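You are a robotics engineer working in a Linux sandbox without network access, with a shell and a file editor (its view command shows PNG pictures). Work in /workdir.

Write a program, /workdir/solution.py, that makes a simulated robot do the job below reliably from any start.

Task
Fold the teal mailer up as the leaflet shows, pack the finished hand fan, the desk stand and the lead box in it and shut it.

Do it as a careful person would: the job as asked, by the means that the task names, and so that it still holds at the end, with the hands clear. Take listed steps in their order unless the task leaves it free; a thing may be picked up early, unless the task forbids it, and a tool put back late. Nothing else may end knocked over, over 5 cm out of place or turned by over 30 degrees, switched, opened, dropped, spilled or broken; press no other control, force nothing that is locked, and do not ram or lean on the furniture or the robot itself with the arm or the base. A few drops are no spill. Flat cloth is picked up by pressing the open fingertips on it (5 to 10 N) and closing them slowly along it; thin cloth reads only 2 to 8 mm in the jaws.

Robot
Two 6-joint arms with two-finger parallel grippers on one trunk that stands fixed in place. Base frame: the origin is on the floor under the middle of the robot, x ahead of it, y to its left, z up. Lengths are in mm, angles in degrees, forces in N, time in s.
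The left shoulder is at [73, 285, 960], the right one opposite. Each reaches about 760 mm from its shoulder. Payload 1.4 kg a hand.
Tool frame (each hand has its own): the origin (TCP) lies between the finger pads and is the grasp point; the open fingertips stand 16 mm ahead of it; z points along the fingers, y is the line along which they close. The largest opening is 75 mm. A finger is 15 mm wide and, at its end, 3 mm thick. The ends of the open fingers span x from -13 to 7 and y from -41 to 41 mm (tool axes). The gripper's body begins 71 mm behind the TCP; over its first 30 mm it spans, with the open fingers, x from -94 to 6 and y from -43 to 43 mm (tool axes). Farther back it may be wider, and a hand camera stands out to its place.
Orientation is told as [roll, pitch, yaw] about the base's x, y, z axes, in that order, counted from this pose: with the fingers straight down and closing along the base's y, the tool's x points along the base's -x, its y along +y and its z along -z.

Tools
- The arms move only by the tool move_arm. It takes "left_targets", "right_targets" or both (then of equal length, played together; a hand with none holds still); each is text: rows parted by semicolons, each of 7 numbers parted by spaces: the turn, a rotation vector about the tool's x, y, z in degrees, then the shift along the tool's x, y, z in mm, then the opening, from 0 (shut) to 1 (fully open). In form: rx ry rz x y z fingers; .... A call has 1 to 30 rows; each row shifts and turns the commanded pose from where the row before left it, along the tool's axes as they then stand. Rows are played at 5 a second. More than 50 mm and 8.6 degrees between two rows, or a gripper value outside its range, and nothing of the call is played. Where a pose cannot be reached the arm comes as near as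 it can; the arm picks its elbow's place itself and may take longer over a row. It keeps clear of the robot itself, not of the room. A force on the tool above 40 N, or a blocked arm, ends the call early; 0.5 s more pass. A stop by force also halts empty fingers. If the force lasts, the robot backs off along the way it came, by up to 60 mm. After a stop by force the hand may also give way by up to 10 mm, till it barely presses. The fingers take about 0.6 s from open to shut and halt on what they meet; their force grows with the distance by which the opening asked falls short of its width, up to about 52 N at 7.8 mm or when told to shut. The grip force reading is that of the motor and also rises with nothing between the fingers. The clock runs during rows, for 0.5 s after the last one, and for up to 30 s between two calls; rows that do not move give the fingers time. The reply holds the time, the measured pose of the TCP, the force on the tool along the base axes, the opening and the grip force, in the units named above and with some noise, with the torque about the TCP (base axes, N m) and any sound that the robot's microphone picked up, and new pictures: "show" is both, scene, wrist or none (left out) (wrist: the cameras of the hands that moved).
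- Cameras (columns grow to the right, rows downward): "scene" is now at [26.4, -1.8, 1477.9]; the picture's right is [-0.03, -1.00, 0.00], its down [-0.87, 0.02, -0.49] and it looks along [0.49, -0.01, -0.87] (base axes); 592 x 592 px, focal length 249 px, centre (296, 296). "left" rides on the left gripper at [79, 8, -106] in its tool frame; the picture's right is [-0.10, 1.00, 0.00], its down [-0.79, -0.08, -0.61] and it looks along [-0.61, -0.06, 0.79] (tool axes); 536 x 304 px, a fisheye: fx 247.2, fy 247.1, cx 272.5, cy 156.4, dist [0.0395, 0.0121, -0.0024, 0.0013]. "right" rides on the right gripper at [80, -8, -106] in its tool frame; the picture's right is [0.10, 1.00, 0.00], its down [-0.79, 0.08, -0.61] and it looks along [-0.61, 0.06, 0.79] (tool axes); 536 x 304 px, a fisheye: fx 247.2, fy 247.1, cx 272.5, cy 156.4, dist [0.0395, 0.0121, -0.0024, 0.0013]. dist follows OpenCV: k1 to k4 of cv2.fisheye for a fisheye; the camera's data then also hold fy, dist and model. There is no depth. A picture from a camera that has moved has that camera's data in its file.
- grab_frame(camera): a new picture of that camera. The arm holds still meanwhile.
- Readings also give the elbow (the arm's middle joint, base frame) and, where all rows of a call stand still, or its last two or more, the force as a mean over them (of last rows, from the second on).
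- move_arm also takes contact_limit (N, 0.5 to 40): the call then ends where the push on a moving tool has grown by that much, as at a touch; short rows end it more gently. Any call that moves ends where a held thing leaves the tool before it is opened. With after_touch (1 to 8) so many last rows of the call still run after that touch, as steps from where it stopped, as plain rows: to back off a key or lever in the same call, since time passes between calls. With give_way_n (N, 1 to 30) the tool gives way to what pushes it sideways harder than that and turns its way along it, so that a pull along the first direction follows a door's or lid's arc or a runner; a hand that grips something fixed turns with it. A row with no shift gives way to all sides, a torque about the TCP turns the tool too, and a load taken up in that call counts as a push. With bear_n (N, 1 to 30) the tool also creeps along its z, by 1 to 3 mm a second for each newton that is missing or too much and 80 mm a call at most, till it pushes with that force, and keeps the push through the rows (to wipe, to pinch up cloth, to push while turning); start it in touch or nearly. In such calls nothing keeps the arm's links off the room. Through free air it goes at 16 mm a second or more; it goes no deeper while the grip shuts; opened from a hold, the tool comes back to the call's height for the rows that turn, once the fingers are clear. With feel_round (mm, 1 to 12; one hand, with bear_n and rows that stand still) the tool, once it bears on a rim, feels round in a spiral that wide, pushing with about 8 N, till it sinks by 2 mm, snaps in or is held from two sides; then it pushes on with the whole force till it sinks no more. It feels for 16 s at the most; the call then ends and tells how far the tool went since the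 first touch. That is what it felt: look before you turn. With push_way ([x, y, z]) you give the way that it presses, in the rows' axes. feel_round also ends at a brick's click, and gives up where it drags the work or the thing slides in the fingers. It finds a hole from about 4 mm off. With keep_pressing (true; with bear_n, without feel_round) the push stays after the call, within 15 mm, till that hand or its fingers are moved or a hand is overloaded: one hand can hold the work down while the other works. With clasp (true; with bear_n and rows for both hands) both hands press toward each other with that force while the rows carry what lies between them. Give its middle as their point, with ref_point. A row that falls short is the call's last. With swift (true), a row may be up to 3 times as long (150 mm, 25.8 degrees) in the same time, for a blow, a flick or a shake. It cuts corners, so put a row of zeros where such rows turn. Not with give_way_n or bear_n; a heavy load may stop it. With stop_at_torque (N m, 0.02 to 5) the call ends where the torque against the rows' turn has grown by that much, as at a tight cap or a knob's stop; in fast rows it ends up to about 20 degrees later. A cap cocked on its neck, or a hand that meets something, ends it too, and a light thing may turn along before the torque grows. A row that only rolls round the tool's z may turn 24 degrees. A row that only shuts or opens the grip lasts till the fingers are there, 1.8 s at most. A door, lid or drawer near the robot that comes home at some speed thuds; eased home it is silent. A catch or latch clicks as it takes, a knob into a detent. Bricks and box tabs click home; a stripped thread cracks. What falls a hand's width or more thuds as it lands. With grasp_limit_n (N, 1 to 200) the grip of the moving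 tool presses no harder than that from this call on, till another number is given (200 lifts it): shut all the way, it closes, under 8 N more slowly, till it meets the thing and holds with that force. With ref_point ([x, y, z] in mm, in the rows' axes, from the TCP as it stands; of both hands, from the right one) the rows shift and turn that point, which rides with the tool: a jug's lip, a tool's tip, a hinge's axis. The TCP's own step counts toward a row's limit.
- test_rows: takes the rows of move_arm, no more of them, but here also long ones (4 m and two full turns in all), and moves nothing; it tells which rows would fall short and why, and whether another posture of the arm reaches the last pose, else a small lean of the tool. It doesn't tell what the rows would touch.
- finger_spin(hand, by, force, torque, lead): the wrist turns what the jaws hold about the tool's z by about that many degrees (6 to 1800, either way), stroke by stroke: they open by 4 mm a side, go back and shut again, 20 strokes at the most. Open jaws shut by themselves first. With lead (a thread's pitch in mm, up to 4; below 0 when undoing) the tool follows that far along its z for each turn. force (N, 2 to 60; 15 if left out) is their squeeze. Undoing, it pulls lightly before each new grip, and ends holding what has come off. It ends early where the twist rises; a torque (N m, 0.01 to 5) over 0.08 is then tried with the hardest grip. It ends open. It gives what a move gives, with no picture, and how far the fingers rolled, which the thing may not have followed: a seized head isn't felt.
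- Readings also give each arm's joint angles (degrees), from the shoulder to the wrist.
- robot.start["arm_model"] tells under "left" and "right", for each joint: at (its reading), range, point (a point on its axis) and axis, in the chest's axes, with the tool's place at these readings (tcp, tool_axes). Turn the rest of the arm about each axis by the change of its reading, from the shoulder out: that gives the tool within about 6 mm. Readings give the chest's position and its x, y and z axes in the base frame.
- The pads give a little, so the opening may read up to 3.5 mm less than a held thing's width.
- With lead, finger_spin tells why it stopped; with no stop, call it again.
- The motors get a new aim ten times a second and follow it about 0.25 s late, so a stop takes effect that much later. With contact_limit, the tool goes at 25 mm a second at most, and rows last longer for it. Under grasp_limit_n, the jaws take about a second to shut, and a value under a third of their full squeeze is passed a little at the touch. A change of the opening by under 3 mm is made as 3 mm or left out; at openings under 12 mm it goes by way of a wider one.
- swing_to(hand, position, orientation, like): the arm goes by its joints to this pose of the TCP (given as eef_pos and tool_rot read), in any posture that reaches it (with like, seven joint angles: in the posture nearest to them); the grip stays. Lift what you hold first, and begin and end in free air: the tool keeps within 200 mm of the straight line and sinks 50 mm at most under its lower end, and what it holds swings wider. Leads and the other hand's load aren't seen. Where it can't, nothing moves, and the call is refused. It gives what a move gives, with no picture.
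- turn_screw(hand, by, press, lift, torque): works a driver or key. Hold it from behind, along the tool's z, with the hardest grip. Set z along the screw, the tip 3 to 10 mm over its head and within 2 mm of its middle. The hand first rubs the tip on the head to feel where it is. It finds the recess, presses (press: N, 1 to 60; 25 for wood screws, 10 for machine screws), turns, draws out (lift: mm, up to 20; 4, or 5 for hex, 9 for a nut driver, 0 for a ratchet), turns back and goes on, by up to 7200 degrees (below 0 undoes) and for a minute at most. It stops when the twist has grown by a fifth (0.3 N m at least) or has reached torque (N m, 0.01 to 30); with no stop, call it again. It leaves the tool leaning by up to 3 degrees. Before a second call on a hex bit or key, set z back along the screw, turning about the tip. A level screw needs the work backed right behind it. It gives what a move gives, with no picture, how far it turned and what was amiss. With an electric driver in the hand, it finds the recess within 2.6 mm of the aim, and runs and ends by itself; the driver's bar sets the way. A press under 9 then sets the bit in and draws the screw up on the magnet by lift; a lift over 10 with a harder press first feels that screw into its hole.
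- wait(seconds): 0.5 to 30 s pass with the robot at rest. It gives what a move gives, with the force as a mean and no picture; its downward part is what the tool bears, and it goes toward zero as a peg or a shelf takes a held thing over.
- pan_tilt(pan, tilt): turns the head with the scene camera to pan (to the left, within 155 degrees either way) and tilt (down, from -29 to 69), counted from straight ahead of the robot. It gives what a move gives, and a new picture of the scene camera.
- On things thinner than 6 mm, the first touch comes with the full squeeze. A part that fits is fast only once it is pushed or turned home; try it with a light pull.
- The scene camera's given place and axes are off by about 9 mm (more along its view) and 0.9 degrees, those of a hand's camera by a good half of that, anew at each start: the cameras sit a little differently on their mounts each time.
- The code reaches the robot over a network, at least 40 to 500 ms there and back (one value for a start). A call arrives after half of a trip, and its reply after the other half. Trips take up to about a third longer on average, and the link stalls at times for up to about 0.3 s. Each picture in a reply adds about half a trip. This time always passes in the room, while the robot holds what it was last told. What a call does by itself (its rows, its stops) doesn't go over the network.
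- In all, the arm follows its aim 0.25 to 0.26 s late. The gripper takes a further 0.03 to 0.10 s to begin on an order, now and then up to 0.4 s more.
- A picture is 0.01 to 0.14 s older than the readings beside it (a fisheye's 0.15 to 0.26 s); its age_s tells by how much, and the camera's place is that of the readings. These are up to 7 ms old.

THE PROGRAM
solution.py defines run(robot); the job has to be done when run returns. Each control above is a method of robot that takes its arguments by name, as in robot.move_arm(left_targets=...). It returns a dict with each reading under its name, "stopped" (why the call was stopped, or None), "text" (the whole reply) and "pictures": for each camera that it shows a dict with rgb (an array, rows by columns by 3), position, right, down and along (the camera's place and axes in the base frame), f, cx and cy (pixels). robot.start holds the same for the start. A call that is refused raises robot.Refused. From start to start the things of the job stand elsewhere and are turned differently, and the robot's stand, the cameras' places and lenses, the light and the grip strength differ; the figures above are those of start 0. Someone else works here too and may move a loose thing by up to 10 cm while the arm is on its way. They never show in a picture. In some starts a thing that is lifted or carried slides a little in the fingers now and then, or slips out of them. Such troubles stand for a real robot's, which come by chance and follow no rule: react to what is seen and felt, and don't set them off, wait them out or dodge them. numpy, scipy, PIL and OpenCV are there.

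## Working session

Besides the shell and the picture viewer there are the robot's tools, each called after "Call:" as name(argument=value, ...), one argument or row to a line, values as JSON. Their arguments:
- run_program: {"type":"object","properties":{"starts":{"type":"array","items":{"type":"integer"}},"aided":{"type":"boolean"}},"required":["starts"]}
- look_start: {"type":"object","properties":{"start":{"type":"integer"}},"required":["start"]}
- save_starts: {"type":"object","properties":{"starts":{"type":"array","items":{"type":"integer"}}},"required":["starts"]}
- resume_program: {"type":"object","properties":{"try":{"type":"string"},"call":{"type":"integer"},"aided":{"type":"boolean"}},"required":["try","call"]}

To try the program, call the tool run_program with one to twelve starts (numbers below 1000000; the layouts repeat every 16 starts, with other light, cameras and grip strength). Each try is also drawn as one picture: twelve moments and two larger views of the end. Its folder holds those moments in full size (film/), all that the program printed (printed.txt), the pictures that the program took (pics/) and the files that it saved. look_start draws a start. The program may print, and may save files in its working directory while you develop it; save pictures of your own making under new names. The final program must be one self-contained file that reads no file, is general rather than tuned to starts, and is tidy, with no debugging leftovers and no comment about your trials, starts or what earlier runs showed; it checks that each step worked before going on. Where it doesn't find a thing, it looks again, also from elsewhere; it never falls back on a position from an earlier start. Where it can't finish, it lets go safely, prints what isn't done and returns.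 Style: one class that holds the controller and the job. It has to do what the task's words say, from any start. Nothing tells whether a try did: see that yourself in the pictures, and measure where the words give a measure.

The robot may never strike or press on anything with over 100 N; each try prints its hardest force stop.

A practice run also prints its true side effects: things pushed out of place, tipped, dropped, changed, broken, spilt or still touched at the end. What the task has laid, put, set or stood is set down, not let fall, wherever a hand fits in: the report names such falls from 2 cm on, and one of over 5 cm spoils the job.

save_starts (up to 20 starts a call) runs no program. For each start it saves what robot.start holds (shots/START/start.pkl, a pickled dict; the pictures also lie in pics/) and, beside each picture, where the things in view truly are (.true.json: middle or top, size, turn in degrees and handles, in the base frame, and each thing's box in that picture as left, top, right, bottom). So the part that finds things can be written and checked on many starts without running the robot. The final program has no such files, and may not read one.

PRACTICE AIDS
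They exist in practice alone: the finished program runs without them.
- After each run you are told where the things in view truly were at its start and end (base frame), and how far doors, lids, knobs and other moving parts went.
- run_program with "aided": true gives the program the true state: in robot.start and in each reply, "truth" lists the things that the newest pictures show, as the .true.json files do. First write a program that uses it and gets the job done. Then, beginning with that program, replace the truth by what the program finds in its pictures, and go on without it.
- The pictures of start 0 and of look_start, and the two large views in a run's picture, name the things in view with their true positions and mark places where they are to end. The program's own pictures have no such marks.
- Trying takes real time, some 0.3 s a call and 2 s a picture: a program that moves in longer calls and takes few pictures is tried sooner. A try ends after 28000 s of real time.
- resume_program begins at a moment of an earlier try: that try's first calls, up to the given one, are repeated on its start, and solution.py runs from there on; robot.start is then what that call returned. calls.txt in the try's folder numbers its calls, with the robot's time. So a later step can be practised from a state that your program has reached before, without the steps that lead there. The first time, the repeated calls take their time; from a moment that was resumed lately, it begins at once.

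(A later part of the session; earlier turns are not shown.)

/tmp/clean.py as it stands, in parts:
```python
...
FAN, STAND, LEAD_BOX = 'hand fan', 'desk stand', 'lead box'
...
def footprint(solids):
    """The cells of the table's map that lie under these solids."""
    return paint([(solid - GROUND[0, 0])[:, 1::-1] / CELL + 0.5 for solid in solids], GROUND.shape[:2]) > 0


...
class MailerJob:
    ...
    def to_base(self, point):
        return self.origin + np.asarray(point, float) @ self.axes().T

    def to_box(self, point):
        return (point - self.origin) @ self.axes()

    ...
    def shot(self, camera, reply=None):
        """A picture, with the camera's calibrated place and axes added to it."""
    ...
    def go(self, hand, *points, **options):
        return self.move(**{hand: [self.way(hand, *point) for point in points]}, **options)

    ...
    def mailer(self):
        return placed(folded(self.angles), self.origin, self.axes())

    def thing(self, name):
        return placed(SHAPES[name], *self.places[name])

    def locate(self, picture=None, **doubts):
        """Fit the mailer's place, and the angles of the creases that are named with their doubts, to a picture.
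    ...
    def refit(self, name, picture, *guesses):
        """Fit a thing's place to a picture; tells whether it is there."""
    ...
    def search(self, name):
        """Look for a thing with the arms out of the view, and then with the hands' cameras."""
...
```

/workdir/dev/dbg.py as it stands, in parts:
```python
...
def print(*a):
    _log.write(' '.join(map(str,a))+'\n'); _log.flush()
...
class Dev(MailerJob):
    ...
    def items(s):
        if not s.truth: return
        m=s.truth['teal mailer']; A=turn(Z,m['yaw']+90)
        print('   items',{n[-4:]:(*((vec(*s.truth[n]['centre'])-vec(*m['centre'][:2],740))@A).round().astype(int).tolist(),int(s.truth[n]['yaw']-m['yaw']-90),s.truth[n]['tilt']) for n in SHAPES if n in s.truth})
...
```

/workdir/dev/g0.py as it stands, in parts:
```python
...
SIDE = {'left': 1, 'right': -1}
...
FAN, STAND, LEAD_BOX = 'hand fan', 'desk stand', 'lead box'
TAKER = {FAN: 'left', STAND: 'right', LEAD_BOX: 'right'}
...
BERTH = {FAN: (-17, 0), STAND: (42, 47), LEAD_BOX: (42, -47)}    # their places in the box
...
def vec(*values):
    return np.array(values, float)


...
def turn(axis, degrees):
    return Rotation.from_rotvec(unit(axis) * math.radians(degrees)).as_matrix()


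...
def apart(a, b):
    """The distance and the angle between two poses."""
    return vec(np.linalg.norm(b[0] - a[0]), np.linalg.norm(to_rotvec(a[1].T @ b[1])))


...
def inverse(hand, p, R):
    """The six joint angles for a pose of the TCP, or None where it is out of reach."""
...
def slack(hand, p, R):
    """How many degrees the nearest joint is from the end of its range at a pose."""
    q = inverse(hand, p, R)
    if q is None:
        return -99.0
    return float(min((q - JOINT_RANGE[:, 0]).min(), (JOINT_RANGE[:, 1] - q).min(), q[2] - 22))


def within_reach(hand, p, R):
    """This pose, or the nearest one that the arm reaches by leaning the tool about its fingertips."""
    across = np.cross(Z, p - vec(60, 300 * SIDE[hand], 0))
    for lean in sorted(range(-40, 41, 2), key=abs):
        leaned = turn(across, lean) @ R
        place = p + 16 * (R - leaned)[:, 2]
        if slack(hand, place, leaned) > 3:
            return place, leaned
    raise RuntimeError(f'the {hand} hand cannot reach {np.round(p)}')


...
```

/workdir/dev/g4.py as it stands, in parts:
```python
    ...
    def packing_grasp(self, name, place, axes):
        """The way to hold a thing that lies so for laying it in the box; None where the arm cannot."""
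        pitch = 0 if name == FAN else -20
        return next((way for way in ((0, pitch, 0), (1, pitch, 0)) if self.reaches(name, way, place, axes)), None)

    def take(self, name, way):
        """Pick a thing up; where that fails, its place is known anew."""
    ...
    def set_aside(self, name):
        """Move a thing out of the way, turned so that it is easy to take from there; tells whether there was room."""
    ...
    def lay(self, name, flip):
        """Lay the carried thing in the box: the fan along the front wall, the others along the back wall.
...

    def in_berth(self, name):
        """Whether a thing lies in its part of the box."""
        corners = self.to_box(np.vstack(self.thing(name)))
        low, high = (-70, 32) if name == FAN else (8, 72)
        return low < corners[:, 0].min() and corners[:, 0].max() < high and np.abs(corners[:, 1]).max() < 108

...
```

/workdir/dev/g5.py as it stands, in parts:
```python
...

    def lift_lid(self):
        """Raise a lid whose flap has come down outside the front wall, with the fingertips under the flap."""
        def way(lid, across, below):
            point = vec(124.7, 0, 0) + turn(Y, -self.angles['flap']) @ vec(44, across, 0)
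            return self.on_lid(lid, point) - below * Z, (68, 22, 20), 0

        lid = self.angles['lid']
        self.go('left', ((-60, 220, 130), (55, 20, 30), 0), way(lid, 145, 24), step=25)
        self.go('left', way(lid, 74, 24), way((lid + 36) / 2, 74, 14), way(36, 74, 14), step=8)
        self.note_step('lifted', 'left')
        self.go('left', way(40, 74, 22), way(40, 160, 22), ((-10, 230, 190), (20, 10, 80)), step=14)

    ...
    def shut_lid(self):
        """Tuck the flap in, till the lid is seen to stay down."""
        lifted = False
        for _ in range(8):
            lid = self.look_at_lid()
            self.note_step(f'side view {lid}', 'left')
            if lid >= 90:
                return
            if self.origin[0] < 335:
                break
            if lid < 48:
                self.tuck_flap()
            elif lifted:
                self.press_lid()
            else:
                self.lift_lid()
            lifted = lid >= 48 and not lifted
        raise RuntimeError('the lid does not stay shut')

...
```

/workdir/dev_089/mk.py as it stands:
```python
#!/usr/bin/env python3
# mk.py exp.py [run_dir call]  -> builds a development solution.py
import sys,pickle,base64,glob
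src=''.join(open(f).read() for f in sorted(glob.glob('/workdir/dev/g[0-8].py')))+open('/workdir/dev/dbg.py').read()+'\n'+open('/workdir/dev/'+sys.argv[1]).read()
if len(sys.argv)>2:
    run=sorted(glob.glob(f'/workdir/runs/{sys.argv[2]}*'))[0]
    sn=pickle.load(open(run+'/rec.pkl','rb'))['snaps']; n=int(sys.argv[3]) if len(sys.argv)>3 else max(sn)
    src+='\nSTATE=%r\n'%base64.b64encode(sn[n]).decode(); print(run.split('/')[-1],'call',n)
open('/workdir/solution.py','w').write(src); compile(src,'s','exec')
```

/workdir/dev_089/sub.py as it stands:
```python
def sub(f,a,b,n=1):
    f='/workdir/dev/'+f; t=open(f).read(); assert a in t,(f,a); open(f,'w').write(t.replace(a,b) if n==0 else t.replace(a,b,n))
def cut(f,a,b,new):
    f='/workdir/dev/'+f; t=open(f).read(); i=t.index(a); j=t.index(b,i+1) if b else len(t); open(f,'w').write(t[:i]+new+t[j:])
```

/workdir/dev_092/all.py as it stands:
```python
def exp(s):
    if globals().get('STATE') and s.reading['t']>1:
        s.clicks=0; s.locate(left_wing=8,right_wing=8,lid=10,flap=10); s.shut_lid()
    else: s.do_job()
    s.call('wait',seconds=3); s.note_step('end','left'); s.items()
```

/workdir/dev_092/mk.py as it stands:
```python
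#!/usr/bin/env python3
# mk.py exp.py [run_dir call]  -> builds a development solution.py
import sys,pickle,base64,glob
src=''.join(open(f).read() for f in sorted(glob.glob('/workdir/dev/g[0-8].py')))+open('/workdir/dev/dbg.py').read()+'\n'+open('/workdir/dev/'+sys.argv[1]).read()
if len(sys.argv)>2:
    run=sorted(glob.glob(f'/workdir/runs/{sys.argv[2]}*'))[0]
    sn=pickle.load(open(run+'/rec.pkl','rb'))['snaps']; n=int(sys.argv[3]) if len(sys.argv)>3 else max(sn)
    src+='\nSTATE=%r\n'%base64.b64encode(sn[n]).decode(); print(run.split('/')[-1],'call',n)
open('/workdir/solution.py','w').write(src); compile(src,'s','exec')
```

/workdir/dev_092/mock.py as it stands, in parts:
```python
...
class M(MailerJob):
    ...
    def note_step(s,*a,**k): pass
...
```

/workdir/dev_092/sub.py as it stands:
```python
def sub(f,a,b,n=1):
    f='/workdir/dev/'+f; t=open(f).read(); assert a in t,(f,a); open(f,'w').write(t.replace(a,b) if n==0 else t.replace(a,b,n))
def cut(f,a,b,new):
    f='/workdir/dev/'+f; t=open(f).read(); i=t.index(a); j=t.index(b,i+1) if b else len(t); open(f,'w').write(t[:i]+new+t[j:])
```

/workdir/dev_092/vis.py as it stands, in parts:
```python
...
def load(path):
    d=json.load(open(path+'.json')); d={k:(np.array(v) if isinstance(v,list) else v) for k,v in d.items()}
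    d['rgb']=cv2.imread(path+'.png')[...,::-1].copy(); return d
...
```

```bash
cd /workdir; python3 - <<'EOF'
exec(open('/workdir/dev/sub.py').read())
cut('g4.py',"    def in_berth(self, name):",None,'''    def corners(self, name):
        return self.to_box(np.vstack(self.thing(name)))

    def in_berth(self, name):
        """Whether a thing lies in its part of the box."""
        (x, y, _), (low, high) = self.corners(name).T, (-70, 32) if name == FAN else (4, 74)
        return low < x.min() and x.max() < high and np.abs(y).max() < 108

    def push_back(self, name):
        """Slide a thing that lies in the box up to the back wall, to leave room for the fan."""
        hand, lean = TAKER[name], (20, 28, 90)
        x, y = self.corners(name)[:, 0].min() - 15, SIDE[hand] * self.to_box(self.places[name][0])[1]
        over = [((-30, 280, 130), (0, 10, 70), 0), ((-15, 190, 110), lean), ((-12, y, 100), lean)]
        self.go(hand, *over, step=35)
        self.go(hand, ((x - 6, y, 50), lean), ((x, y, 14), lean), step=12)
        self.go(hand, ((23, y, 14), lean, 0, X), step=5)
        self.note_step('pushed', hand)
        self.go(hand, ((10, y, 20), lean), *over[::-1], step=25)
        self.places[name] = self.to_base((BERTH[name][0], SIDE[hand] * y, 0)), self.places[name][1]

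    def look_into_box(self, name):
        """See where a thing has come to lie; one that still counts as carried has slipped on the way."""
        lost, self.carried = self.carried, None
        picture = self.shot('scene')
        self.locate(picture)
        if lost or not self.refit(name, picture):
            self.search(name)
        self.items()

    def pack(self, name):
        """Take a thing and lay it in the box, till it is seen to lie there."""
        for _ in range(8):
            if self.in_berth(name) and name != FAN and self.corners(name)[:, 0].min() < 21:
                self.push_back(name)
                self.look_into_box(name)
            if self.in_berth(name):
                return
            way = self.packing_grasp(name, *self.places[name])
            if way is None:
                if not self.set_aside(name):
                    break
            elif self.take(name, way):
                self.lay(name, way[0])
                self.look_into_box(name)
        raise RuntimeError(f'the {name} could not be packed')
''')
cut('g0.py',"    across = np.cross(Z, p - vec(60, 300 * SIDE[hand], 0))\n    for lean","    raise RuntimeError(f'the {hand} hand cannot",'''    ahead = (p - vec(60, 300 * SIDE[hand], 0)) * (1, 1, 0)
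    for aside, lean in itertools.product(sorted(range(-24, 25, 6), key=abs), sorted(range(-40, 41, 2), key=abs)):
        leaned = turn(ahead, aside) @ turn(np.cross(Z, ahead), lean) @ R
        place = p + 16 * (R - leaned)[:, 2]
        if slack(hand, place, leaned) > 3:
            return place, leaned
''')
EOF
grep -n "cannot reach\|except\|suppress" dev/g[0-7].py; python3 dev/mock.py | tail -3; python3 dev/final.py /tmp/clean.py; python3 - <<'EOF'
import pickle,re
exec(open('/workdir/dev/sim.py').read())
d=pickle.load(open('/workdir/runs/093_start49/rec.pkl','rb')); n=sorted(d['snaps'])[-3:]; print(n)
st=pickle.loads(d['snaps'][n[-1]]); print(st['seat'],st['places'][FAN],st['carried'])
p,R=st['places'][FAN]; pp,RR=p+42*Z+R@st['seat'][0],R@st['seat'][1]; print(inverse('left',pp,RR)); a=within_reach('left',pp,RR); print(apart(a,(pp,RR)))
EOF
tail -22 runs/093_start49/log.txt | sed 's/| box.*//' | cut -c1-170
```

```text
dev/g0.py:164:    raise RuntimeError(f'the {hand} hand cannot reach {np.round(p)}')
dev/g7.py:89:        except Exception as trouble:
dev/g7.py:92:            with contextlib.suppress(RuntimeError, self.robot.Refused):
dev/g7.py:94:        with contextlib.suppress(RuntimeError, self.robot.Refused):
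unused methods set() unused attrs set()
unknown self. set()
unused top set()
1880 lines; longest [120, 120, 120, 120, 120] over 120: 0
[393, 395, 406]
(array([-2.9,  0. , 17.8]), array([[-0.9,  0. ,  0.5],
       [ 0. ,  1. ,  0. ],
       [-0.5,  0. , -0.9]])) (array([527.1, 397.8, 740. ]), array([[-0.1,  1. ,  0. ],
       [-1. , -0.1,  0. ],
       [ 0. ,  0. ,  1. ]])) None
[ -17.2   63.8   48.6   78.9   62.2 -113.3]
[0. 0.]
[364] shut: l [129.8 347.5   7.5] e=[0.2 1.2 0.5] r=0.7 F=[0.3 0.1 0.3] o=41.8
  locate[367] d= [0.1 1.1] -0.6 q 0.83 0.05  
  seat[369] hand fan [-2.2 -1.1  0.1] q 0.65 0.05 d= [-2.2  0.3  1.2] tilt 1
[373] over: l [-11.3  -0.2  99.5] e=[ 0.  -0.4 -1.2] r=0.4 F=[ 0.6 -3.3 -2.3] o=41.8
   items {' fan': (-10, 299, 61, -89, 1), 'tand': (30, 52, 16, -92, 0), ' box': (43, -43, 14, 90, 0)}
[375] down: l [-17.   -0.8  28.1] e=[-0.  -1.  19.2] r=1.9 F=[-5.6 -0.6 12.1] o=41.9
  locate[377] d= [0.3 1.3] -0.6 q 0.83 0.05  
  seat[379] hand fan [-1.9 -1.9 -9.3] q 0.7 0.04 d= [-1.1  0.3  0.5] tilt 9
[383] over: l [-9.2 -3.4 99.3] e=[ 1.7 -2.9  0.2] r=0.7 F=[-0.1 -0.1 -3.6] o=41.8
   items {' fan': (-16, 294, 64, -92, 9), 'tand': (30, 53, 16, -92, 0), ' box': (43, -43, 14, 90, 0)}
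[385] down: l [-14.5  -4.6  23.2] e=[ 2.5 -4.1 16. ] r=1.6 F=[-4.1  0.3 11.6] o=41.8
  locate[387] d= [0.1 1.3] -0.6 q 0.83 0.05  
  seat[389] hand fan [ -0.9  -1.4 -10.9] q 0.82 0.02 d= [-0.2  1.9 -0.2] tilt 11
[393] over: l [-11.9  -1.2  96.4] e=[-1.1  1.3 -2.1] r=0.5 F=[ 0.6 -0.9 -1.3] o=41.8
   items {' fan': (-20, 294, 61, -92, 11), 'tand': (28, 59, 16, -94, 0), ' box': (43, -43, 14, 90, 0)}
[395] down: l [-12.9  -8.7  21.2] e=[ 4.1 -6.2 14.7] r=1.7 F=[-4.4  0.5 14.2] o=41.8
  seat[400] hand fan [ 0.  -0.8 -9.7] q 0.91 0.02 d= [-2.9  1.6 -0.7] tilt 10
at RuntimeError('the left hand cannot reach [502. 417. 787.]') ['do_job:1896', 'pack_things:1859', 'pack:1469', 'lay:1451', 'put_down:1379', 'move:432', 'aim:445', 'joint
Stopped: the left hand cannot reach [502. 417. 787.]. Not done: pack the desk stand, the lead box and the hand fan; tuck in the wings and the flap and shut the lid.
[406 692s] end: l [110.  337.3   8.4] e=[-0.  0.  0.] r=0.1 F=[-1.4 -0.2  3. ] o=74.9 
   items {' fan': (124, 344, 22, -92, 0), 'tand': (26, 65, 16, -96, 0), ' box': (43, -43, 14, 90, 0)}
== MARK end call 406 t 691.9Traceback (most recent call last):
  File "/workdir/dev/mock.py", line 48, in <module>
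    for f in (s.fold_walls,s.fold_sides,s.pack_things,s.shut): f()
                                                               ~^^
  File "<string>", line 1874, in fold_walls
  File "<string>", line 975, in raise_back_wall
TypeError: MailerJob.lift_lid() takes 1 positional argument but 3 were given
```

```bash
cd /workdir; python3 - <<'EOF'
exec(open('/workdir/dev/sub.py').read())
sub('g5.py',"def lift_lid(self):","def reopen_lid(self):")
sub('g5.py',"                self.lift_lid()\n            lifted = lid >= 48 and not lifted","                self.reopen_lid()\n            lifted = lid >= 48 and not lifted")
sub('g4.py',"""            if self.in_berth(name) and name != FAN and self.corners(name)[:, 0].min() < 21:
                self.push_back(name)
                self.look_into_box(name)
            if self.in_berth(name):
                return
""","""            if self.in_berth(name):
                return
            if name == FAN and not (footprint(self.thing(FAN)) & footprint(self.mailer()[:1])).any():
                for other in (STAND, LEAD_BOX):
                    if self.refit(other, self.shot('scene')) and self.corners(other)[:, 0].min() < 21:
                        self.push_back(other)
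""")
sub('g4.py',"""self.places[name][1]

    def look_into_box""","""self.places[name][1]
        self.look_into_box(name)

    def look_into_box""")
EOF
cat dev/g[0-7].py | grep -o "^    def [a-z_]*" | sort | uniq -d; cat dev/mock.py | tail -25; python3 dev/mock.py | tail -3; python3 dev/final.py /tmp/clean.py
```

```text
        f=[x.function for x in inspect.stack(0)[1:7] if x.function not in('move','go','both','steer','<listcomp>','<dictcomp>','travel','bear','pinch','settle')][0]
        w=s.worst.setdefault(f,[99,999,(999,)]); w[0]=min(w[0],slack(h,p,R)); w[1]=min(w[1],off_trunk(p,R))
        if f in('lay','leave_side_wall','hold_side_wall','look_from_side'):
            a=s.angles; A=dict(fw=90,bw=90,low=90,lwt=90,liw=90,row=90,rwt=90,riw=90,lid=a.get('lid',0),tf=a.get('flap',0),llw=a.get('left_wing',0),rlw=a.get('right_wing',0))
            Q={k:v@s.axes().T+s.origin for k,v in panels(A).items() if k in('lid','tf','llw','rlw')+(('fw',) if s.carried==FAN else ())}
            w[2]=min(w[2],(*gap(parts(h,p,R,max(o,s.robot.card[h]/75)),Q),s.to_box(p).round().tolist()))
        s.goalpose=p,R
        return super().aim(h,p,R,o,push*0)
    def note_step(s,*a,**k): pass
    two=mark=items=debug=note_step
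    def shot(s,*a): return None
    def look_at_seat(s,n): return 0
    def refit(s,*a): return True
    def locate(s,pic=None,**d):
        if d.get("back")==15: s.angles.update(back=88,lid=1)
        return True
    def roll_side_wall(s,h): s.robot.card[h]=8.5; super().roll_side_wall(h)
    def take(s,n,w): s.robot.card[TAKER[n]]=WIDTH[n]; return super().take(n,w)
    def shut(s): s.robot.card=dict(left=2.1,right=2.1); super().shut()
for first,y,x in (("right",45,375),):
    s=M(Robot()); M.worst={}; s.first=first; s.work=vec(385,y,TABLE); s.origin=vec(x,y,TABLE); s.far=700
    s.places={FAN:(vec(520,380,TABLE),turn(Z,-90)),STAND:(vec(500,-330,TABLE),turn(Z,90)),LEAD_BOX:(vec(590,y-190,TABLE),turn(Z,50))}
    for f in (s.fold_walls,s.fold_sides,s.pack_things,s.shut): f()
    print(first,y,x,round(s.robot.t),{k:(round(v[0]),round(v[1]),*(v[2] if v[2][0]<25 else ())) for k,v in s.worst.items() if v[0]<7 or v[1]<10 or v[2][0]<25})
s.carried=FAN; s.let_go_of_all()
unused methods set() unused attrs set()
unknown self. set()
unused top set()
1882 lines; longest [120, 120, 120, 120, 120] over 120: 0Traceback (most recent call last):
  File "/workdir/dev/mock.py", line 48, in <module>
    for f in (s.fold_walls,s.fold_sides,s.pack_things,s.shut): f()
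                                                               ~^^
  File "/workdir/dev/mock.py", line 44, in shut
    def shut(s): s.robot.card=dict(left=2.1,right=2.1); super().shut()
                                                        ~~~~~~~~~~~~^^
  File "<string>", line 1917, in shut
  File "<string>", line 1699, in shut_lid
  File "<string>", line 1621, in look_at_lid
TypeError: 'NoneType' object is not subscriptable
```

```bash
cd /workdir; python3 - <<'EOF'
exec(open('/workdir/dev/sub.py').read())
sub('mock.py',"    def shot(s,*a): return None\n","""    def shot(s,*a): return None
    lids=[31,64,64,36,96]
    def look_at_lid(s): s.angles.update(lid=s.lids.pop(0),flap=62); return s.angles['lid']
    def pack(s,n):
        super().pack(n)
        if n!=FAN: s.places[n]=(s.places[n][0]-14*X,s.places[n][1])
""")
sub('mock.py',"'look_from_side')","'push_back')")
EOF
python3 dev/mock.py | tail -3; cp -r dev dev_099; python3 dev/mk.py all.py
```

```text
right 45 375 578 {'lift_lid': (-9, 219), 'bend_back_wall': (-1, 35), 'leave_side_wall': (31, 14, 9.2, 'block', 'tf', [-18.0, -99.0, 60.0]), 'lay': (19, 136, 0.0, 'f-root', 'fw', [-17.0, -2.0, 26.0]), 'fold_flap': (7, 194), 'tuck_wings': (2, 173), 'tuck_flap': (2, 213)}
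```

Call:
run_program(
  starts=[44,49,50,51,52,53,54,55,56,57,58,59],
  aided=true,
)

```text
start 44: the program ran to its end; ended at 796 s after 459 calls; force stops 0; side effects: none; picture: runs/099_start44/film.png
truly, at the start (base frame, mm): teal mailer middle [390.0, -35.0, 741.0], turned -60.0 degrees; finished hand fan middle [712.0, 297.0, 762.0], turned 38.0 degrees; teal mailer inside top [394.0, -33.0, 743.0], turned -60.0 degrees; desk stand middle [319.0, -350.0, 753.0], turned 114.0 degrees; lead box middle [567.0, -337.0, 751.0], turned -130.0 degrees; teal mailer left front ear middle [238.0, 37.0, 741.0], turned to -0.0 degrees (shut 90.0, open 0.0); teal mailer left outer wall middle [317.0, 91.0, 741.0], turned to 0.0 degrees (shut 90.0, open 0.0); teal mailer left wall top middle [299.0, 122.0, 741.0], turned to 0.0 degrees (shut 90.0, open 0.0); teal mailer right front ear middle [378.0, -203.0, 741.0], turned to -0.0 degrees (shut 90.0, open 0.0); teal mailer left inner wall middle [281.0, 152.0, 741.0], turned to 0.0 degrees (shut 90.0, open 0.0); teal mailer front wall middle [307.0, -84.0, 741.0], turned to 0.0 degrees (shut 90.0, open 0.0); teal mailer left back ear middle [403.0, 132.0, 741.0], turned to 0.0 degrees (shut 90.0, open 0.0); teal mailer right outer wall middle [464.0, -161.0, 741.0], turned to 0.0 degrees (shut 90.0, open 0.0); teal mailer right wall top middle [482.0, -192.0, 741.0], turned to 0.0 degrees (shut 90.0, open 0.0); teal mailer right inner wall middle [500.0, -223.0, 741.0], turned to 0.0 degrees (shut 90.0, open 0.0); teal mailer back wall middle [474.0, 13.0, 741.0], turned to -0.0 degrees (shut 90.0, open 0.0)
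truly, at the end (base frame, mm): finished hand fan middle [389.0, -23.0, 765.0], turned -87.0 degrees; black charging lead middle [379.0, 563.0, 742.0]; folded orange t-shirt middle [452.0, -580.0, 769.0], turned -88.0 degrees; folded orange t-shirt middle [464.0, -584.0, 749.0], turned -92.0 degrees; narrow black plug middle [501.0, 538.0, 745.0], turned -90.0 degrees; teal mailer right wall top middle [411.0, -132.0, 807.0], turned to 80.3 degrees (shut 90.0, open 0.0); wide black plug middle [502.0, 586.0, 745.0], turned -90.0 degrees; teal mailer right outer wall middle [411.0, -135.0, 774.0], turned to 89.7 degrees (shut 90.0, open 0.0); teal mailer right inner wall middle [411.0, -128.0, 776.0], turned to 99.0 degrees (shut 90.0, open 0.0); teal mailer left wall top middle [410.0, 88.0, 807.0], turned to 79.9 degrees (shut 90.0, open 0.0); teal mailer left outer wall middle [410.0, 92.0, 774.0], turned to 89.7 degrees (shut 90.0, open 0.0); narrow yellow plug middle [501.0, 673.0, 745.0], turned -90.0 degrees; teal mailer left inner wall middle [410.0, 84.0, 776.0], turned to 99.4 degrees (shut 90.0, open 0.0); teal mailer left lid wing middle [411.0, 80.0, 780.0], turned to 89.1 degrees (shut 90.0, open 0.0)
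truly, parts that move: teal mailer left front ear turns from 90 (shut) to 0 (open) degrees: -0 at the start, -0 to 172 on the way, 89.7 at the end; teal mailer left outer wall turns from 90 (shut) to 0 (open) degrees: 0 at the start, 0 to 90.6 on the way, 89.7 at the end; teal mailer left wall top turns from 90 (shut) to 0 (open) degrees: 0 at the start, 0 to 89 on the way, 79.9 at the end; teal mailer right front ear turns from 90 (shut) to 0 (open) degrees: -0 at the start, -0 to 157.7 on the way, 89.6 at the end; teal mailer left inner wall turns from 90 (shut) to 0 (open) degrees: 0 at the start, -0.1 to 113.5 on the way, 99.4 at the end; teal mailer front wall turns from 90 (shut) to 0 (open) degrees: 0 at the start, 0 to 108.6 on the way, 89.3 at the end; teal mailer left back ear turns from 90 (shut) to 0 (open) degrees: 0 at the start, -38.5 to 144.5 on the way, 89.6 at the end; teal mailer right outer wall turns from 90 (shut) to 0 (open) degrees: 0 at the start, -1.8 to 90.4 on the way, 89.7 at the end

start 49: the program ran to its end; ended at 816 s after 470 calls; force stops 0; side effects: none; picture: runs/099_start49/film.png
truly, at the start (base frame, mm): teal mailer middle [417.0, -3.0, 741.0], turned -65.0 degrees; finished hand fan middle [507.0, 413.0, 762.0], turned 165.0 degrees; teal mailer inside top [420.0, -1.0, 743.0], turned -65.0 degrees; desk stand middle [375.0, -258.0, 753.0], turned -84.0 degrees; lead box middle [651.0, -118.0, 751.0], turned 3.0 degrees; teal mailer left outer wall middle [355.0, 129.0, 741.0], turned to 0.0 degrees (shut 90.0, open 0.0); teal mailer left wall top middle [339.0, 162.0, 741.0], turned to 0.0 degrees (shut 90.0, open 0.0); teal mailer left front ear middle [272.0, 82.0, 741.0], turned to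 -0.0 degrees (shut 90.0, open 0.0); teal mailer left inner wall middle [324.0, 194.0, 741.0], turned to 0.0 degrees (shut 90.0, open 0.0); teal mailer left back ear middle [444.0, 163.0, 741.0], turned to 0.0 degrees (shut 90.0, open 0.0); teal mailer front wall middle [330.0, -44.0, 741.0], turned to 0.0 degrees (shut 90.0, open 0.0); teal mailer back wall middle [504.0, 38.0, 741.0], turned to -0.0 degrees (shut 90.0, open 0.0); teal mailer right front ear middle [389.0, -169.0, 741.0], turned to -0.0 degrees (shut 90.0, open 0.0); teal mailer left lid wing middle [537.0, 193.0, 741.0], turned to 0.0 degrees (shut 90.0, open 0.0); teal mailer right outer wall middle [479.0, -135.0, 741.0], turned to 0.0 degrees (shut 90.0, open 0.0); teal mailer lid middle [590.0, 79.0, 741.0], turned to -0.0 degrees (shut 90.0, open 0.0)
truly, at the end (base frame, mm): finished hand fan middle [388.0, -23.0, 765.0], turned -84.0 degrees; folded orange t-shirt middle [460.0, -483.0, 769.0], turned -89.0 degrees; folded orange t-shirt middle [466.0, -485.0, 749.0], turned -92.0 degrees; black charging lead middle [379.0, 663.0, 742.0]; teal mailer right wall top middle [422.0, -133.0, 807.0], turned to 83.4 degrees (shut 90.0, open 0.0); teal mailer right outer wall middle [422.0, -136.0, 774.0], turned to 89.6 degrees (shut 90.0, open 0.0); teal mailer right inner wall middle [422.0, -129.0, 775.0], turned to 96.0 degrees (shut 90.0, open 0.0); narrow black plug middle [501.0, 638.0, 745.0], turned -90.0 degrees; teal mailer left wall top middle [401.0, 86.0, 807.0], turned to 81.9 degrees (shut 90.0, open 0.0); teal mailer left outer wall middle [401.0, 90.0, 774.0], turned to 89.6 degrees (shut 90.0, open 0.0); teal mailer left inner wall middle [401.0, 83.0, 775.0], turned to 97.4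 degrees (shut 90.0, open 0.0); teal mailer left lid wing middle [402.0, 79.0, 780.0], turned to 89.1 degrees (shut 90.0, open 0.0); wide black plug middle [502.0, 686.0, 745.0], turned -90.0 degrees
truly, parts that move: teal mailer left outer wall turns from 90 (shut) to 0 (open) degrees: 0 at the start, -1.7 to 89.6 on the way, 89.6 at the end; teal mailer left wall top turns from 90 (shut) to 0 (open) degrees: 0 at the start, 0 to 81.9 on the way, 81.9 at the end; teal mailer left front ear turns from 90 (shut) to 0 (open) degrees: -0 at the start, -0 to 2.6 on the way, 1.2 at the end; teal mailer left inner wall turns from 90 (shut) to 0 (open) degrees: 0 at the start, 0 to 111.8 on the way, 97.4 at the end; teal mailer left back ear turns from 90 (shut) to 0 (open) degrees: 0 at the start, -35.2 to 163.5 on the way, 89.6 at the end; teal mailer front wall turns from 90 (shut) to 0 (open) degrees: 0 at the start, 0 to 107.6 on the way, 89.2 at the end; teal mailer back wall turns from 90 (shut) to 0 (open) degrees: -0 at the start, -0 to 92.1 on the way, 91 at the end; teal mailer right front ear turns from 90 (shut) to 0 (open) degrees: -0 at the start, -0 to 172 on the way, 89.6 at the end

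start 50: the program ran to its end; ended at 790 s after 443 calls; force stops 0; side effects: none; picture: runs/099_start50/film.png
truly, at the start (base frame, mm): teal mailer middle [329.0, -9.0, 741.0], turned -69.0 degrees; finished hand fan middle [342.0, 334.0, 762.0], turned -59.0 degrees; teal mailer inside top [333.0, -7.0, 743.0], turned -69.0 degrees; desk stand middle [599.0, -308.0, 753.0], turned -109.0 degrees; lead box middle [393.0, -351.0, 751.0], turned -92.0 degrees; teal mailer right front ear middle [290.0, -172.0, 741.0], turned to -0.0 degrees (shut 90.0, open 0.0); teal mailer right wall top middle [395.0, -178.0, 741.0], turned to 0.0 degrees (shut 90.0, open 0.0); teal mailer left outer wall middle [277.0, 128.0, 741.0], turned to 0.0 degrees (shut 90.0, open 0.0); teal mailer right inner wall middle [408.0, -211.0, 741.0], turned to 0.0 degrees (shut 90.0, open 0.0); teal mailer right outer wall middle [382.0, -145.0, 741.0], turned to 0.0 degrees (shut 90.0, open 0.0); teal mailer left front ear middle [191.0, 87.0, 741.0], turned to -0.0 degrees (shut 90.0, open 0.0); teal mailer left wall top middle [264.0, 161.0, 741.0], turned to 0.0 degrees (shut 90.0, open 0.0); teal mailer left inner wall middle [251.0, 194.0, 741.0], turned to 0.0 degrees (shut 90.0, open 0.0); teal mailer front wall middle [240.0, -43.0, 741.0], turned to 0.0 degrees (shut 90.0, open 0.0); teal mailer left back ear middle [369.0, 155.0, 741.0], turned to 0.0 degrees (shut 90.0, open 0.0); teal mailer back wall middle [420.0, 26.0, 741.0], turned to -0.0 degrees (shut 90.0, open 0.0)
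truly, at the end (base frame, mm): finished hand fan middle [395.0, -23.0, 765.0], turned -86.0 degrees; black charging lead middle [279.0, 563.0, 742.0]; folded orange t-shirt middle [360.0, -574.0, 769.0], turned -89.0 degrees; folded orange t-shirt middle [366.0, -582.0, 749.0], turned -91.0 degrees; narrow black plug middle [401.0, 538.0, 745.0], turned -90.0 degrees; wide black plug middle [402.0, 586.0, 745.0], turned -90.0 degrees; teal mailer right wall top middle [417.0, -137.0, 807.0], turned to 79.8 degrees (shut 90.0, open 0.0); teal mailer right outer wall middle [417.0, -140.0, 774.0], turned to 89.7 degrees (shut 90.0, open 0.0); pink and blue fan jig middle [549.0, 543.0, 770.0], turned -90.0 degrees; teal mailer right inner wall middle [417.0, -133.0, 776.0], turned to 99.5 degrees (shut 90.0, open 0.0); teal mailer left wall top middle [408.0, 83.0, 807.0], turned to 81.9 degrees (shut 90.0, open 0.0); teal mailer left outer wall middle [408.0, 86.0, 774.0], turned to 89.6 degrees (shut 90.0, open 0.0); teal mailer left inner wall middle [408.0, 79.0, 775.0], turned to 97.4 degrees (shut 90.0, open 0.0); teal mailer left lid wing middle [409.0, 75.0, 780.0], turned to 89.1 degrees (shut 90.0, open 0.0)
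truly, parts that move: teal mailer right front ear turns from 90 (shut) to 0 (open) degrees: -0 at the start, -0 to 172 on the way, 89.6 at the end; teal mailer right wall top turns from 90 (shut) to 0 (open) degrees: 0 at the start, 0 to 92.1 on the way, 79.8 at the end; teal mailer left outer wall turns from 90 (shut) to 0 (open) degrees: 0 at the start, -0.1 to 90.6 on the way, 89.6 at the end; teal mailer right inner wall turns from 90 (shut) to 0 (open) degrees: 0 at the start, 0 to 112.8 on the way, 99.5 at the end; teal mailer right outer wall turns from 90 (shut) to 0 (open) degrees: 0 at the start, -0.1 to 90.5 on the way, 89.7 at the end; teal mailer left front ear turns from 90 (shut) to 0 (open) degrees: -0 at the start, -0 to 172 on the way, 89.7 at the end; teal mailer left wall top turns from 90 (shut) to 0 (open) degrees: 0 at the start, 0 to 94.6 on the way, 81.9 at the end; teal mailer left inner wall turns from 90 (shut) to 0 (open) degrees: 0 at the start, 0 to 113.1 on the way, 97.4 at the end

start 51: the program ran to its end; ended at 974 s after 443 calls; force stops 0; side effects: none; picture: runs/099_start51/film.png
truly, at the start (base frame, mm): teal mailer middle [350.0, 96.0, 741.0], turned -118.0 degrees; finished hand fan middle [426.0, 397.0, 762.0], turned -12.0 degrees; teal mailer inside top [353.0, 94.0, 743.0], turned -118.0 degrees; desk stand middle [368.0, -256.0, 753.0], turned 163.0 degrees; lead box middle [623.0, -174.0, 751.0], turned 146.0 degrees; teal mailer left front ear middle [330.0, 263.0, 741.0], turned to -0.0 degrees (shut 90.0, open 0.0); teal mailer right back ear middle [369.0, -71.0, 741.0], turned to 0.0 degrees (shut 90.0, open 0.0); teal mailer right wall top middle [265.0, -65.0, 741.0], turned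 to 0.0 degrees (shut 90.0, open 0.0); teal mailer right outer wall middle [282.0, -33.0, 741.0], turned to 0.0 degrees (shut 90.0, open 0.0); teal mailer left outer wall middle [418.0, 225.0, 741.0], turned to 0.0 degrees (shut 90.0, open 0.0); teal mailer right inner wall middle [249.0, -96.0, 741.0], turned to 0.0 degrees (shut 90.0, open 0.0); teal mailer left wall top middle [435.0, 257.0, 741.0], turned to 0.0 degrees (shut 90.0, open 0.0); teal mailer left inner wall middle [451.0, 288.0, 741.0], turned to 0.0 degrees (shut 90.0, open 0.0); teal mailer front wall middle [265.0, 141.0, 741.0], turned to 0.0 degrees (shut 90.0, open 0.0); teal mailer right lid wing middle [461.0, -106.0, 741.0], turned to 0.0 degrees (shut 90.0, open 0.0); teal mailer right front ear middle [201.0, 18.0, 741.0], turned to -0.0 degrees (shut 90.0, open 0.0)
truly, at the end (base frame, mm): finished hand fan middle [382.0, -22.0, 765.0], turned -85.0 degrees; folded orange t-shirt middle [409.0, -479.0, 769.0], turned -90.0 degrees; folded orange t-shirt middle [415.0, -484.0, 749.0], turned -92.0 degrees; black charging lead middle [329.0, 663.0, 742.0]; narrow black plug middle [451.0, 638.0, 745.0], turned -90.0 degrees; teal mailer right wall top middle [409.0, -133.0, 807.0], turned to 81.4 degrees (shut 90.0, open 0.0); teal mailer right outer wall middle [410.0, -136.0, 774.0], turned to 89.6 degrees (shut 90.0, open 0.0); teal mailer right inner wall middle [409.0, -129.0, 775.0], turned to 97.9 degrees (shut 90.0, open 0.0); teal mailer left wall top middle [393.0, 87.0, 807.0], turned to 81.2 degrees (shut 90.0, open 0.0); teal mailer left outer wall middle [392.0, 90.0, 774.0], turned to 89.6 degrees (shut 90.0, open 0.0); teal mailer left inner wall middle [393.0, 83.0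, 776.0], turned to 98.1 degrees (shut 90.0, open 0.0); teal mailer left lid wing middle [393.0, 79.0, 780.0], turned to 89.1 degrees (shut 90.0, open 0.0)
truly, parts that move: teal mailer left front ear turns from 90 (shut) to 0 (open) degrees: -0 at the start, -0 to 172 on the way, 89.6 at the end; teal mailer right back ear turns from 90 (shut) to 0 (open) degrees: 0 at the start, -41.7 to 147.4 on the way, 89.6 at the end; teal mailer right wall top turns from 90 (shut) to 0 (open) degrees: 0 at the start, 0 to 90 on the way, 81.4 at the end; teal mailer right outer wall turns from 90 (shut) to 0 (open) degrees: 0 at the start, -0.1 to 90.4 on the way, 89.6 at the end; teal mailer left outer wall turns from 90 (shut) to 0 (open) degrees: 0 at the start, -1.9 to 90.4 on the way, 89.6 at the end; teal mailer right inner wall turns from 90 (shut) to 0 (open) degrees: 0 at the start, 0 to 113.9 on the way, 97.9 at the end; teal mailer left wall top turns from 90 (shut) to 0 (open) degrees: 0 at the start, 0 to 87.3 on the way, 81.2 at the end; teal mailer left inner wall turns from 90 (shut) to 0 (open) degrees: 0 at the start, 0 to 111.1 on the way, 98.1 at the end

start 52: the program ran to its end; ended at 886 s after 438 calls; force stops 0; side effects: none; picture: runs/099_start52/film.png
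truly, at the start (base frame, mm): teal mailer middle [324.0, 43.0, 741.0], turned -94.0 degrees; finished hand fan middle [546.0, 307.0, 762.0], turned 34.0 degrees; teal mailer inside top [328.0, 43.0, 743.0], turned -94.0 degrees; desk stand middle [421.0, -282.0, 753.0], turned 1.0 degrees; lead box middle [651.0, -131.0, 751.0], turned -96.0 degrees; teal mailer left outer wall middle [333.0, 189.0, 741.0], turned to 0.0 degrees (shut 90.0, open 0.0); teal mailer left wall top middle [335.0, 225.0, 741.0], turned to 0.0 degrees (shut 90.0, open 0.0); teal mailer left back ear middle [428.0, 176.0, 741.0], turned to 0.0 degrees (shut 90.0, open 0.0); teal mailer left inner wall middle [338.0, 260.0, 741.0], turned to 0.0 degrees (shut 90.0, open 0.0); teal mailer left front ear middle [238.0, 188.0, 741.0], turned to -0.0 degrees (shut 90.0, open 0.0); teal mailer right wall top middle [312.0, -138.0, 741.0], turned to 0.0 degrees (shut 90.0, open 0.0); teal mailer right outer wall middle [315.0, -102.0, 741.0], turned to 0.0 degrees (shut 90.0, open 0.0); teal mailer right inner wall middle [310.0, -173.0, 741.0], turned to 0.0 degrees (shut 90.0, open 0.0); teal mailer right front ear middle [220.0, -89.0, 741.0], turned to -0.0 degrees (shut 90.0, open 0.0); teal mailer back wall middle [420.0, 37.0, 741.0], turned to -0.0 degrees (shut 90.0, open 0.0); teal mailer right back ear middle [410.0, -101.0, 741.0], turned to 0.0 degrees (shut 90.0, open 0.0)
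truly, at the end (base frame, mm): finished hand fan middle [410.0, -12.0, 765.0], turned -90.0 degrees; folded orange t-shirt middle [410.0, -524.0, 769.0], turned -89.0 degrees; folded orange t-shirt middle [416.0, -532.0, 749.0], turned -91.0 degrees; black charging lead middle [329.0, 613.0, 742.0]; narrow black plug middle [451.0, 588.0, 745.0], turned -90.0 degrees; wide black plug middle [452.0, 636.0, 745.0], turned -90.0 degrees; teal mailer right wall top middle [426.0, -124.0, 807.0], turned to 87.1 degrees (shut 90.0, open 0.0); teal mailer right outer wall middle [426.0, -128.0, 774.0], turned to 89.6 degrees (shut 90.0, open 0.0); teal mailer right inner wall middle [426.0, -120.0, 775.0], turned to 92.3 degrees (shut 90.0, open 0.0); teal mailer left wall top middle [430.0, 96.0, 807.0], turned to 80.2 degrees (shut 90.0, open 0.0); teal mailer left outer wall middle [431.0, 99.0, 774.0], turned to 89.7 degrees (shut 90.0, open 0.0); teal mailer left inner wall middle [430.0, 92.0, 776.0], turned to 99.0 degrees (shut 90.0, open 0.0); teal mailer left lid wing middle [431.0, 88.0, 780.0], turned to 89.1 degrees (shut 90.0, open 0.0); pink and blue fan jig middle [599.0, 593.0, 770.0], turned -90.0 degrees
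truly, parts that move: teal mailer left outer wall turns from 90 (shut) to 0 (open) degrees: 0 at the start, -1.8 to 90.4 on the way, 89.7 at the end; teal mailer left wall top turns from 90 (shut) to 0 (open) degrees: 0 at the start, 0 to 91.6 on the way, 80.2 at the end; teal mailer left back ear turns from 90 (shut) to 0 (open) degrees: 0 at the start, -35.3 to 158.4 on the way, 89.6 at the end; teal mailer left inner wall turns from 90 (shut) to 0 (open) degrees: 0 at the start, 0 to 110.5 on the way, 99 at the end; teal mailer left front ear turns from 90 (shut) to 0 (open) degrees: -0 at the start, -0 to 172 on the way, 89.6 at the end; teal mailer right wall top turns from 90 (shut) to 0 (open) degrees: 0 at the start, 0 to 91.8 on the way, 87.1 at the end; teal mailer right outer wall turns from 90 (shut) to 0 (open) degrees: 0 at the start, 0 to 90.6 on the way, 89.6 at the end; teal mailer right inner wall turns from 90 (shut) to 0 (open) degrees: 0 at the start, 0 to 107 on the way, 92.3 at the end

start 53: the program ran to its end; ended at 834 s after 416 calls; force stops 0; side effects: none; picture: runs/099_start53/film.png
truly, at the start (base frame, mm): teal mailer middle [382.0, 16.0, 741.0], turned -84.0 degrees; finished hand fan middle [464.0, 368.0, 762.0], turned 22.0 degrees; teal mailer inside top [386.0, 16.0, 743.0], turned -84.0 degrees; desk stand middle [654.0, -219.0, 753.0], turned -115.0 degrees; lead box middle [561.0, -212.0, 751.0], turned -129.0 degrees; teal mailer left front ear middle [272.0, 143.0, 741.0], turned to -0.0 degrees (shut 90.0, open 0.0); teal mailer left outer wall middle [365.0, 161.0, 741.0], turned to 0.0 degrees (shut 90.0, open 0.0); folded orange t-shirt middle [460.0, -524.0, 769.0], turned -89.0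 degrees; teal mailer left wall top middle [361.0, 196.0, 741.0], turned to 0.0 degrees (shut 90.0, open 0.0); teal mailer front wall middle [286.0, 5.0, 741.0], turned to 0.0 degrees (shut 90.0, open 0.0); folded orange t-shirt middle [466.0, -532.0, 749.0], turned -91.0 degrees; teal mailer left inner wall middle [357.0, 232.0, 741.0], turned to 0.0 degrees (shut 90.0, open 0.0); teal mailer left back ear middle [461.0, 164.0, 741.0], turned to 0.0 degrees (shut 90.0, open 0.0); teal mailer back wall middle [478.0, 27.0, 741.0], turned to -0.0 degrees (shut 90.0, open 0.0); teal mailer right front ear middle [303.0, -133.0, 741.0], turned to -0.0 degrees (shut 90.0, open 0.0); teal mailer left lid wing middle [559.0, 163.0, 741.0], turned to 0.0 degrees (shut 90.0, open 0.0)
truly, at the end (base frame, mm): finished hand fan middle [391.0, -18.0, 765.0], turned -88.0 degrees; folded orange t-shirt middle [460.0, -524.0, 769.0], turned -89.0 degrees; folded orange t-shirt middle [466.0, -532.0, 749.0], turned -91.0 degrees; black charging lead middle [379.0, 613.0, 742.0]; narrow black plug middle [501.0, 588.0, 745.0], turned -90.0 degrees; teal mailer right wall top middle [417.0, -127.0, 807.0], turned to 80.4 degrees (shut 90.0, open 0.0); teal mailer right outer wall middle [417.0, -130.0, 774.0], turned to 89.7 degrees (shut 90.0, open 0.0); teal mailer right inner wall middle [417.0, -123.0, 776.0], turned to 98.9 degrees (shut 90.0, open 0.0); wide black plug middle [502.0, 636.0, 745.0], turned -90.0 degrees; teal mailer left wall top middle [409.0, 93.0, 807.0], turned to 80.3 degrees (shut 90.0, open 0.0); teal mailer left outer wall middle [409.0, 97.0, 774.0], turned to 89.7 degrees (shut 90.0, open 0.0); teal mailer left inner wall middle [409.0, 90.0,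 776.0], turned to 99.0 degrees (shut 90.0, open 0.0); teal mailer left lid wing middle [409.0, 86.0, 780.0], turned to 89.1 degrees (shut 90.0, open 0.0)
truly, parts that move: teal mailer left front ear turns from 90 (shut) to 0 (open) degrees: -0 at the start, -0 to 162.7 on the way, 89.6 at the end; teal mailer left outer wall turns from 90 (shut) to 0 (open) degrees: 0 at the start, -0.1 to 90.5 on the way, 89.7 at the end; teal mailer left wall top turns from 90 (shut) to 0 (open) degrees: 0 at the start, 0 to 93.1 on the way, 80.3 at the end; teal mailer front wall turns from 90 (shut) to 0 (open) degrees: 0 at the start, 0 to 108.2 on the way, 89.2 at the end; teal mailer left inner wall turns from 90 (shut) to 0 (open) degrees: 0 at the start, 0 to 110.8 on the way, 99 at the end; teal mailer left back ear turns from 90 (shut) to 0 (open) degrees: 0 at the start, -33.1 to 170.7 on the way, 89.6 at the end; teal mailer back wall turns from 90 (shut) to 0 (open) degrees: -0 at the start, -0 to 92.1 on the way, 90.8 at the end; teal mailer right front ear turns from 90 (shut) to 0 (open) degrees: -0 at the start, -0 to 172 on the way, 89.6 at the end

start 54: the program ran to its end; ended at 874 s after 450 calls; force stops 0; side effects: none; picture: runs/099_start54/film.png
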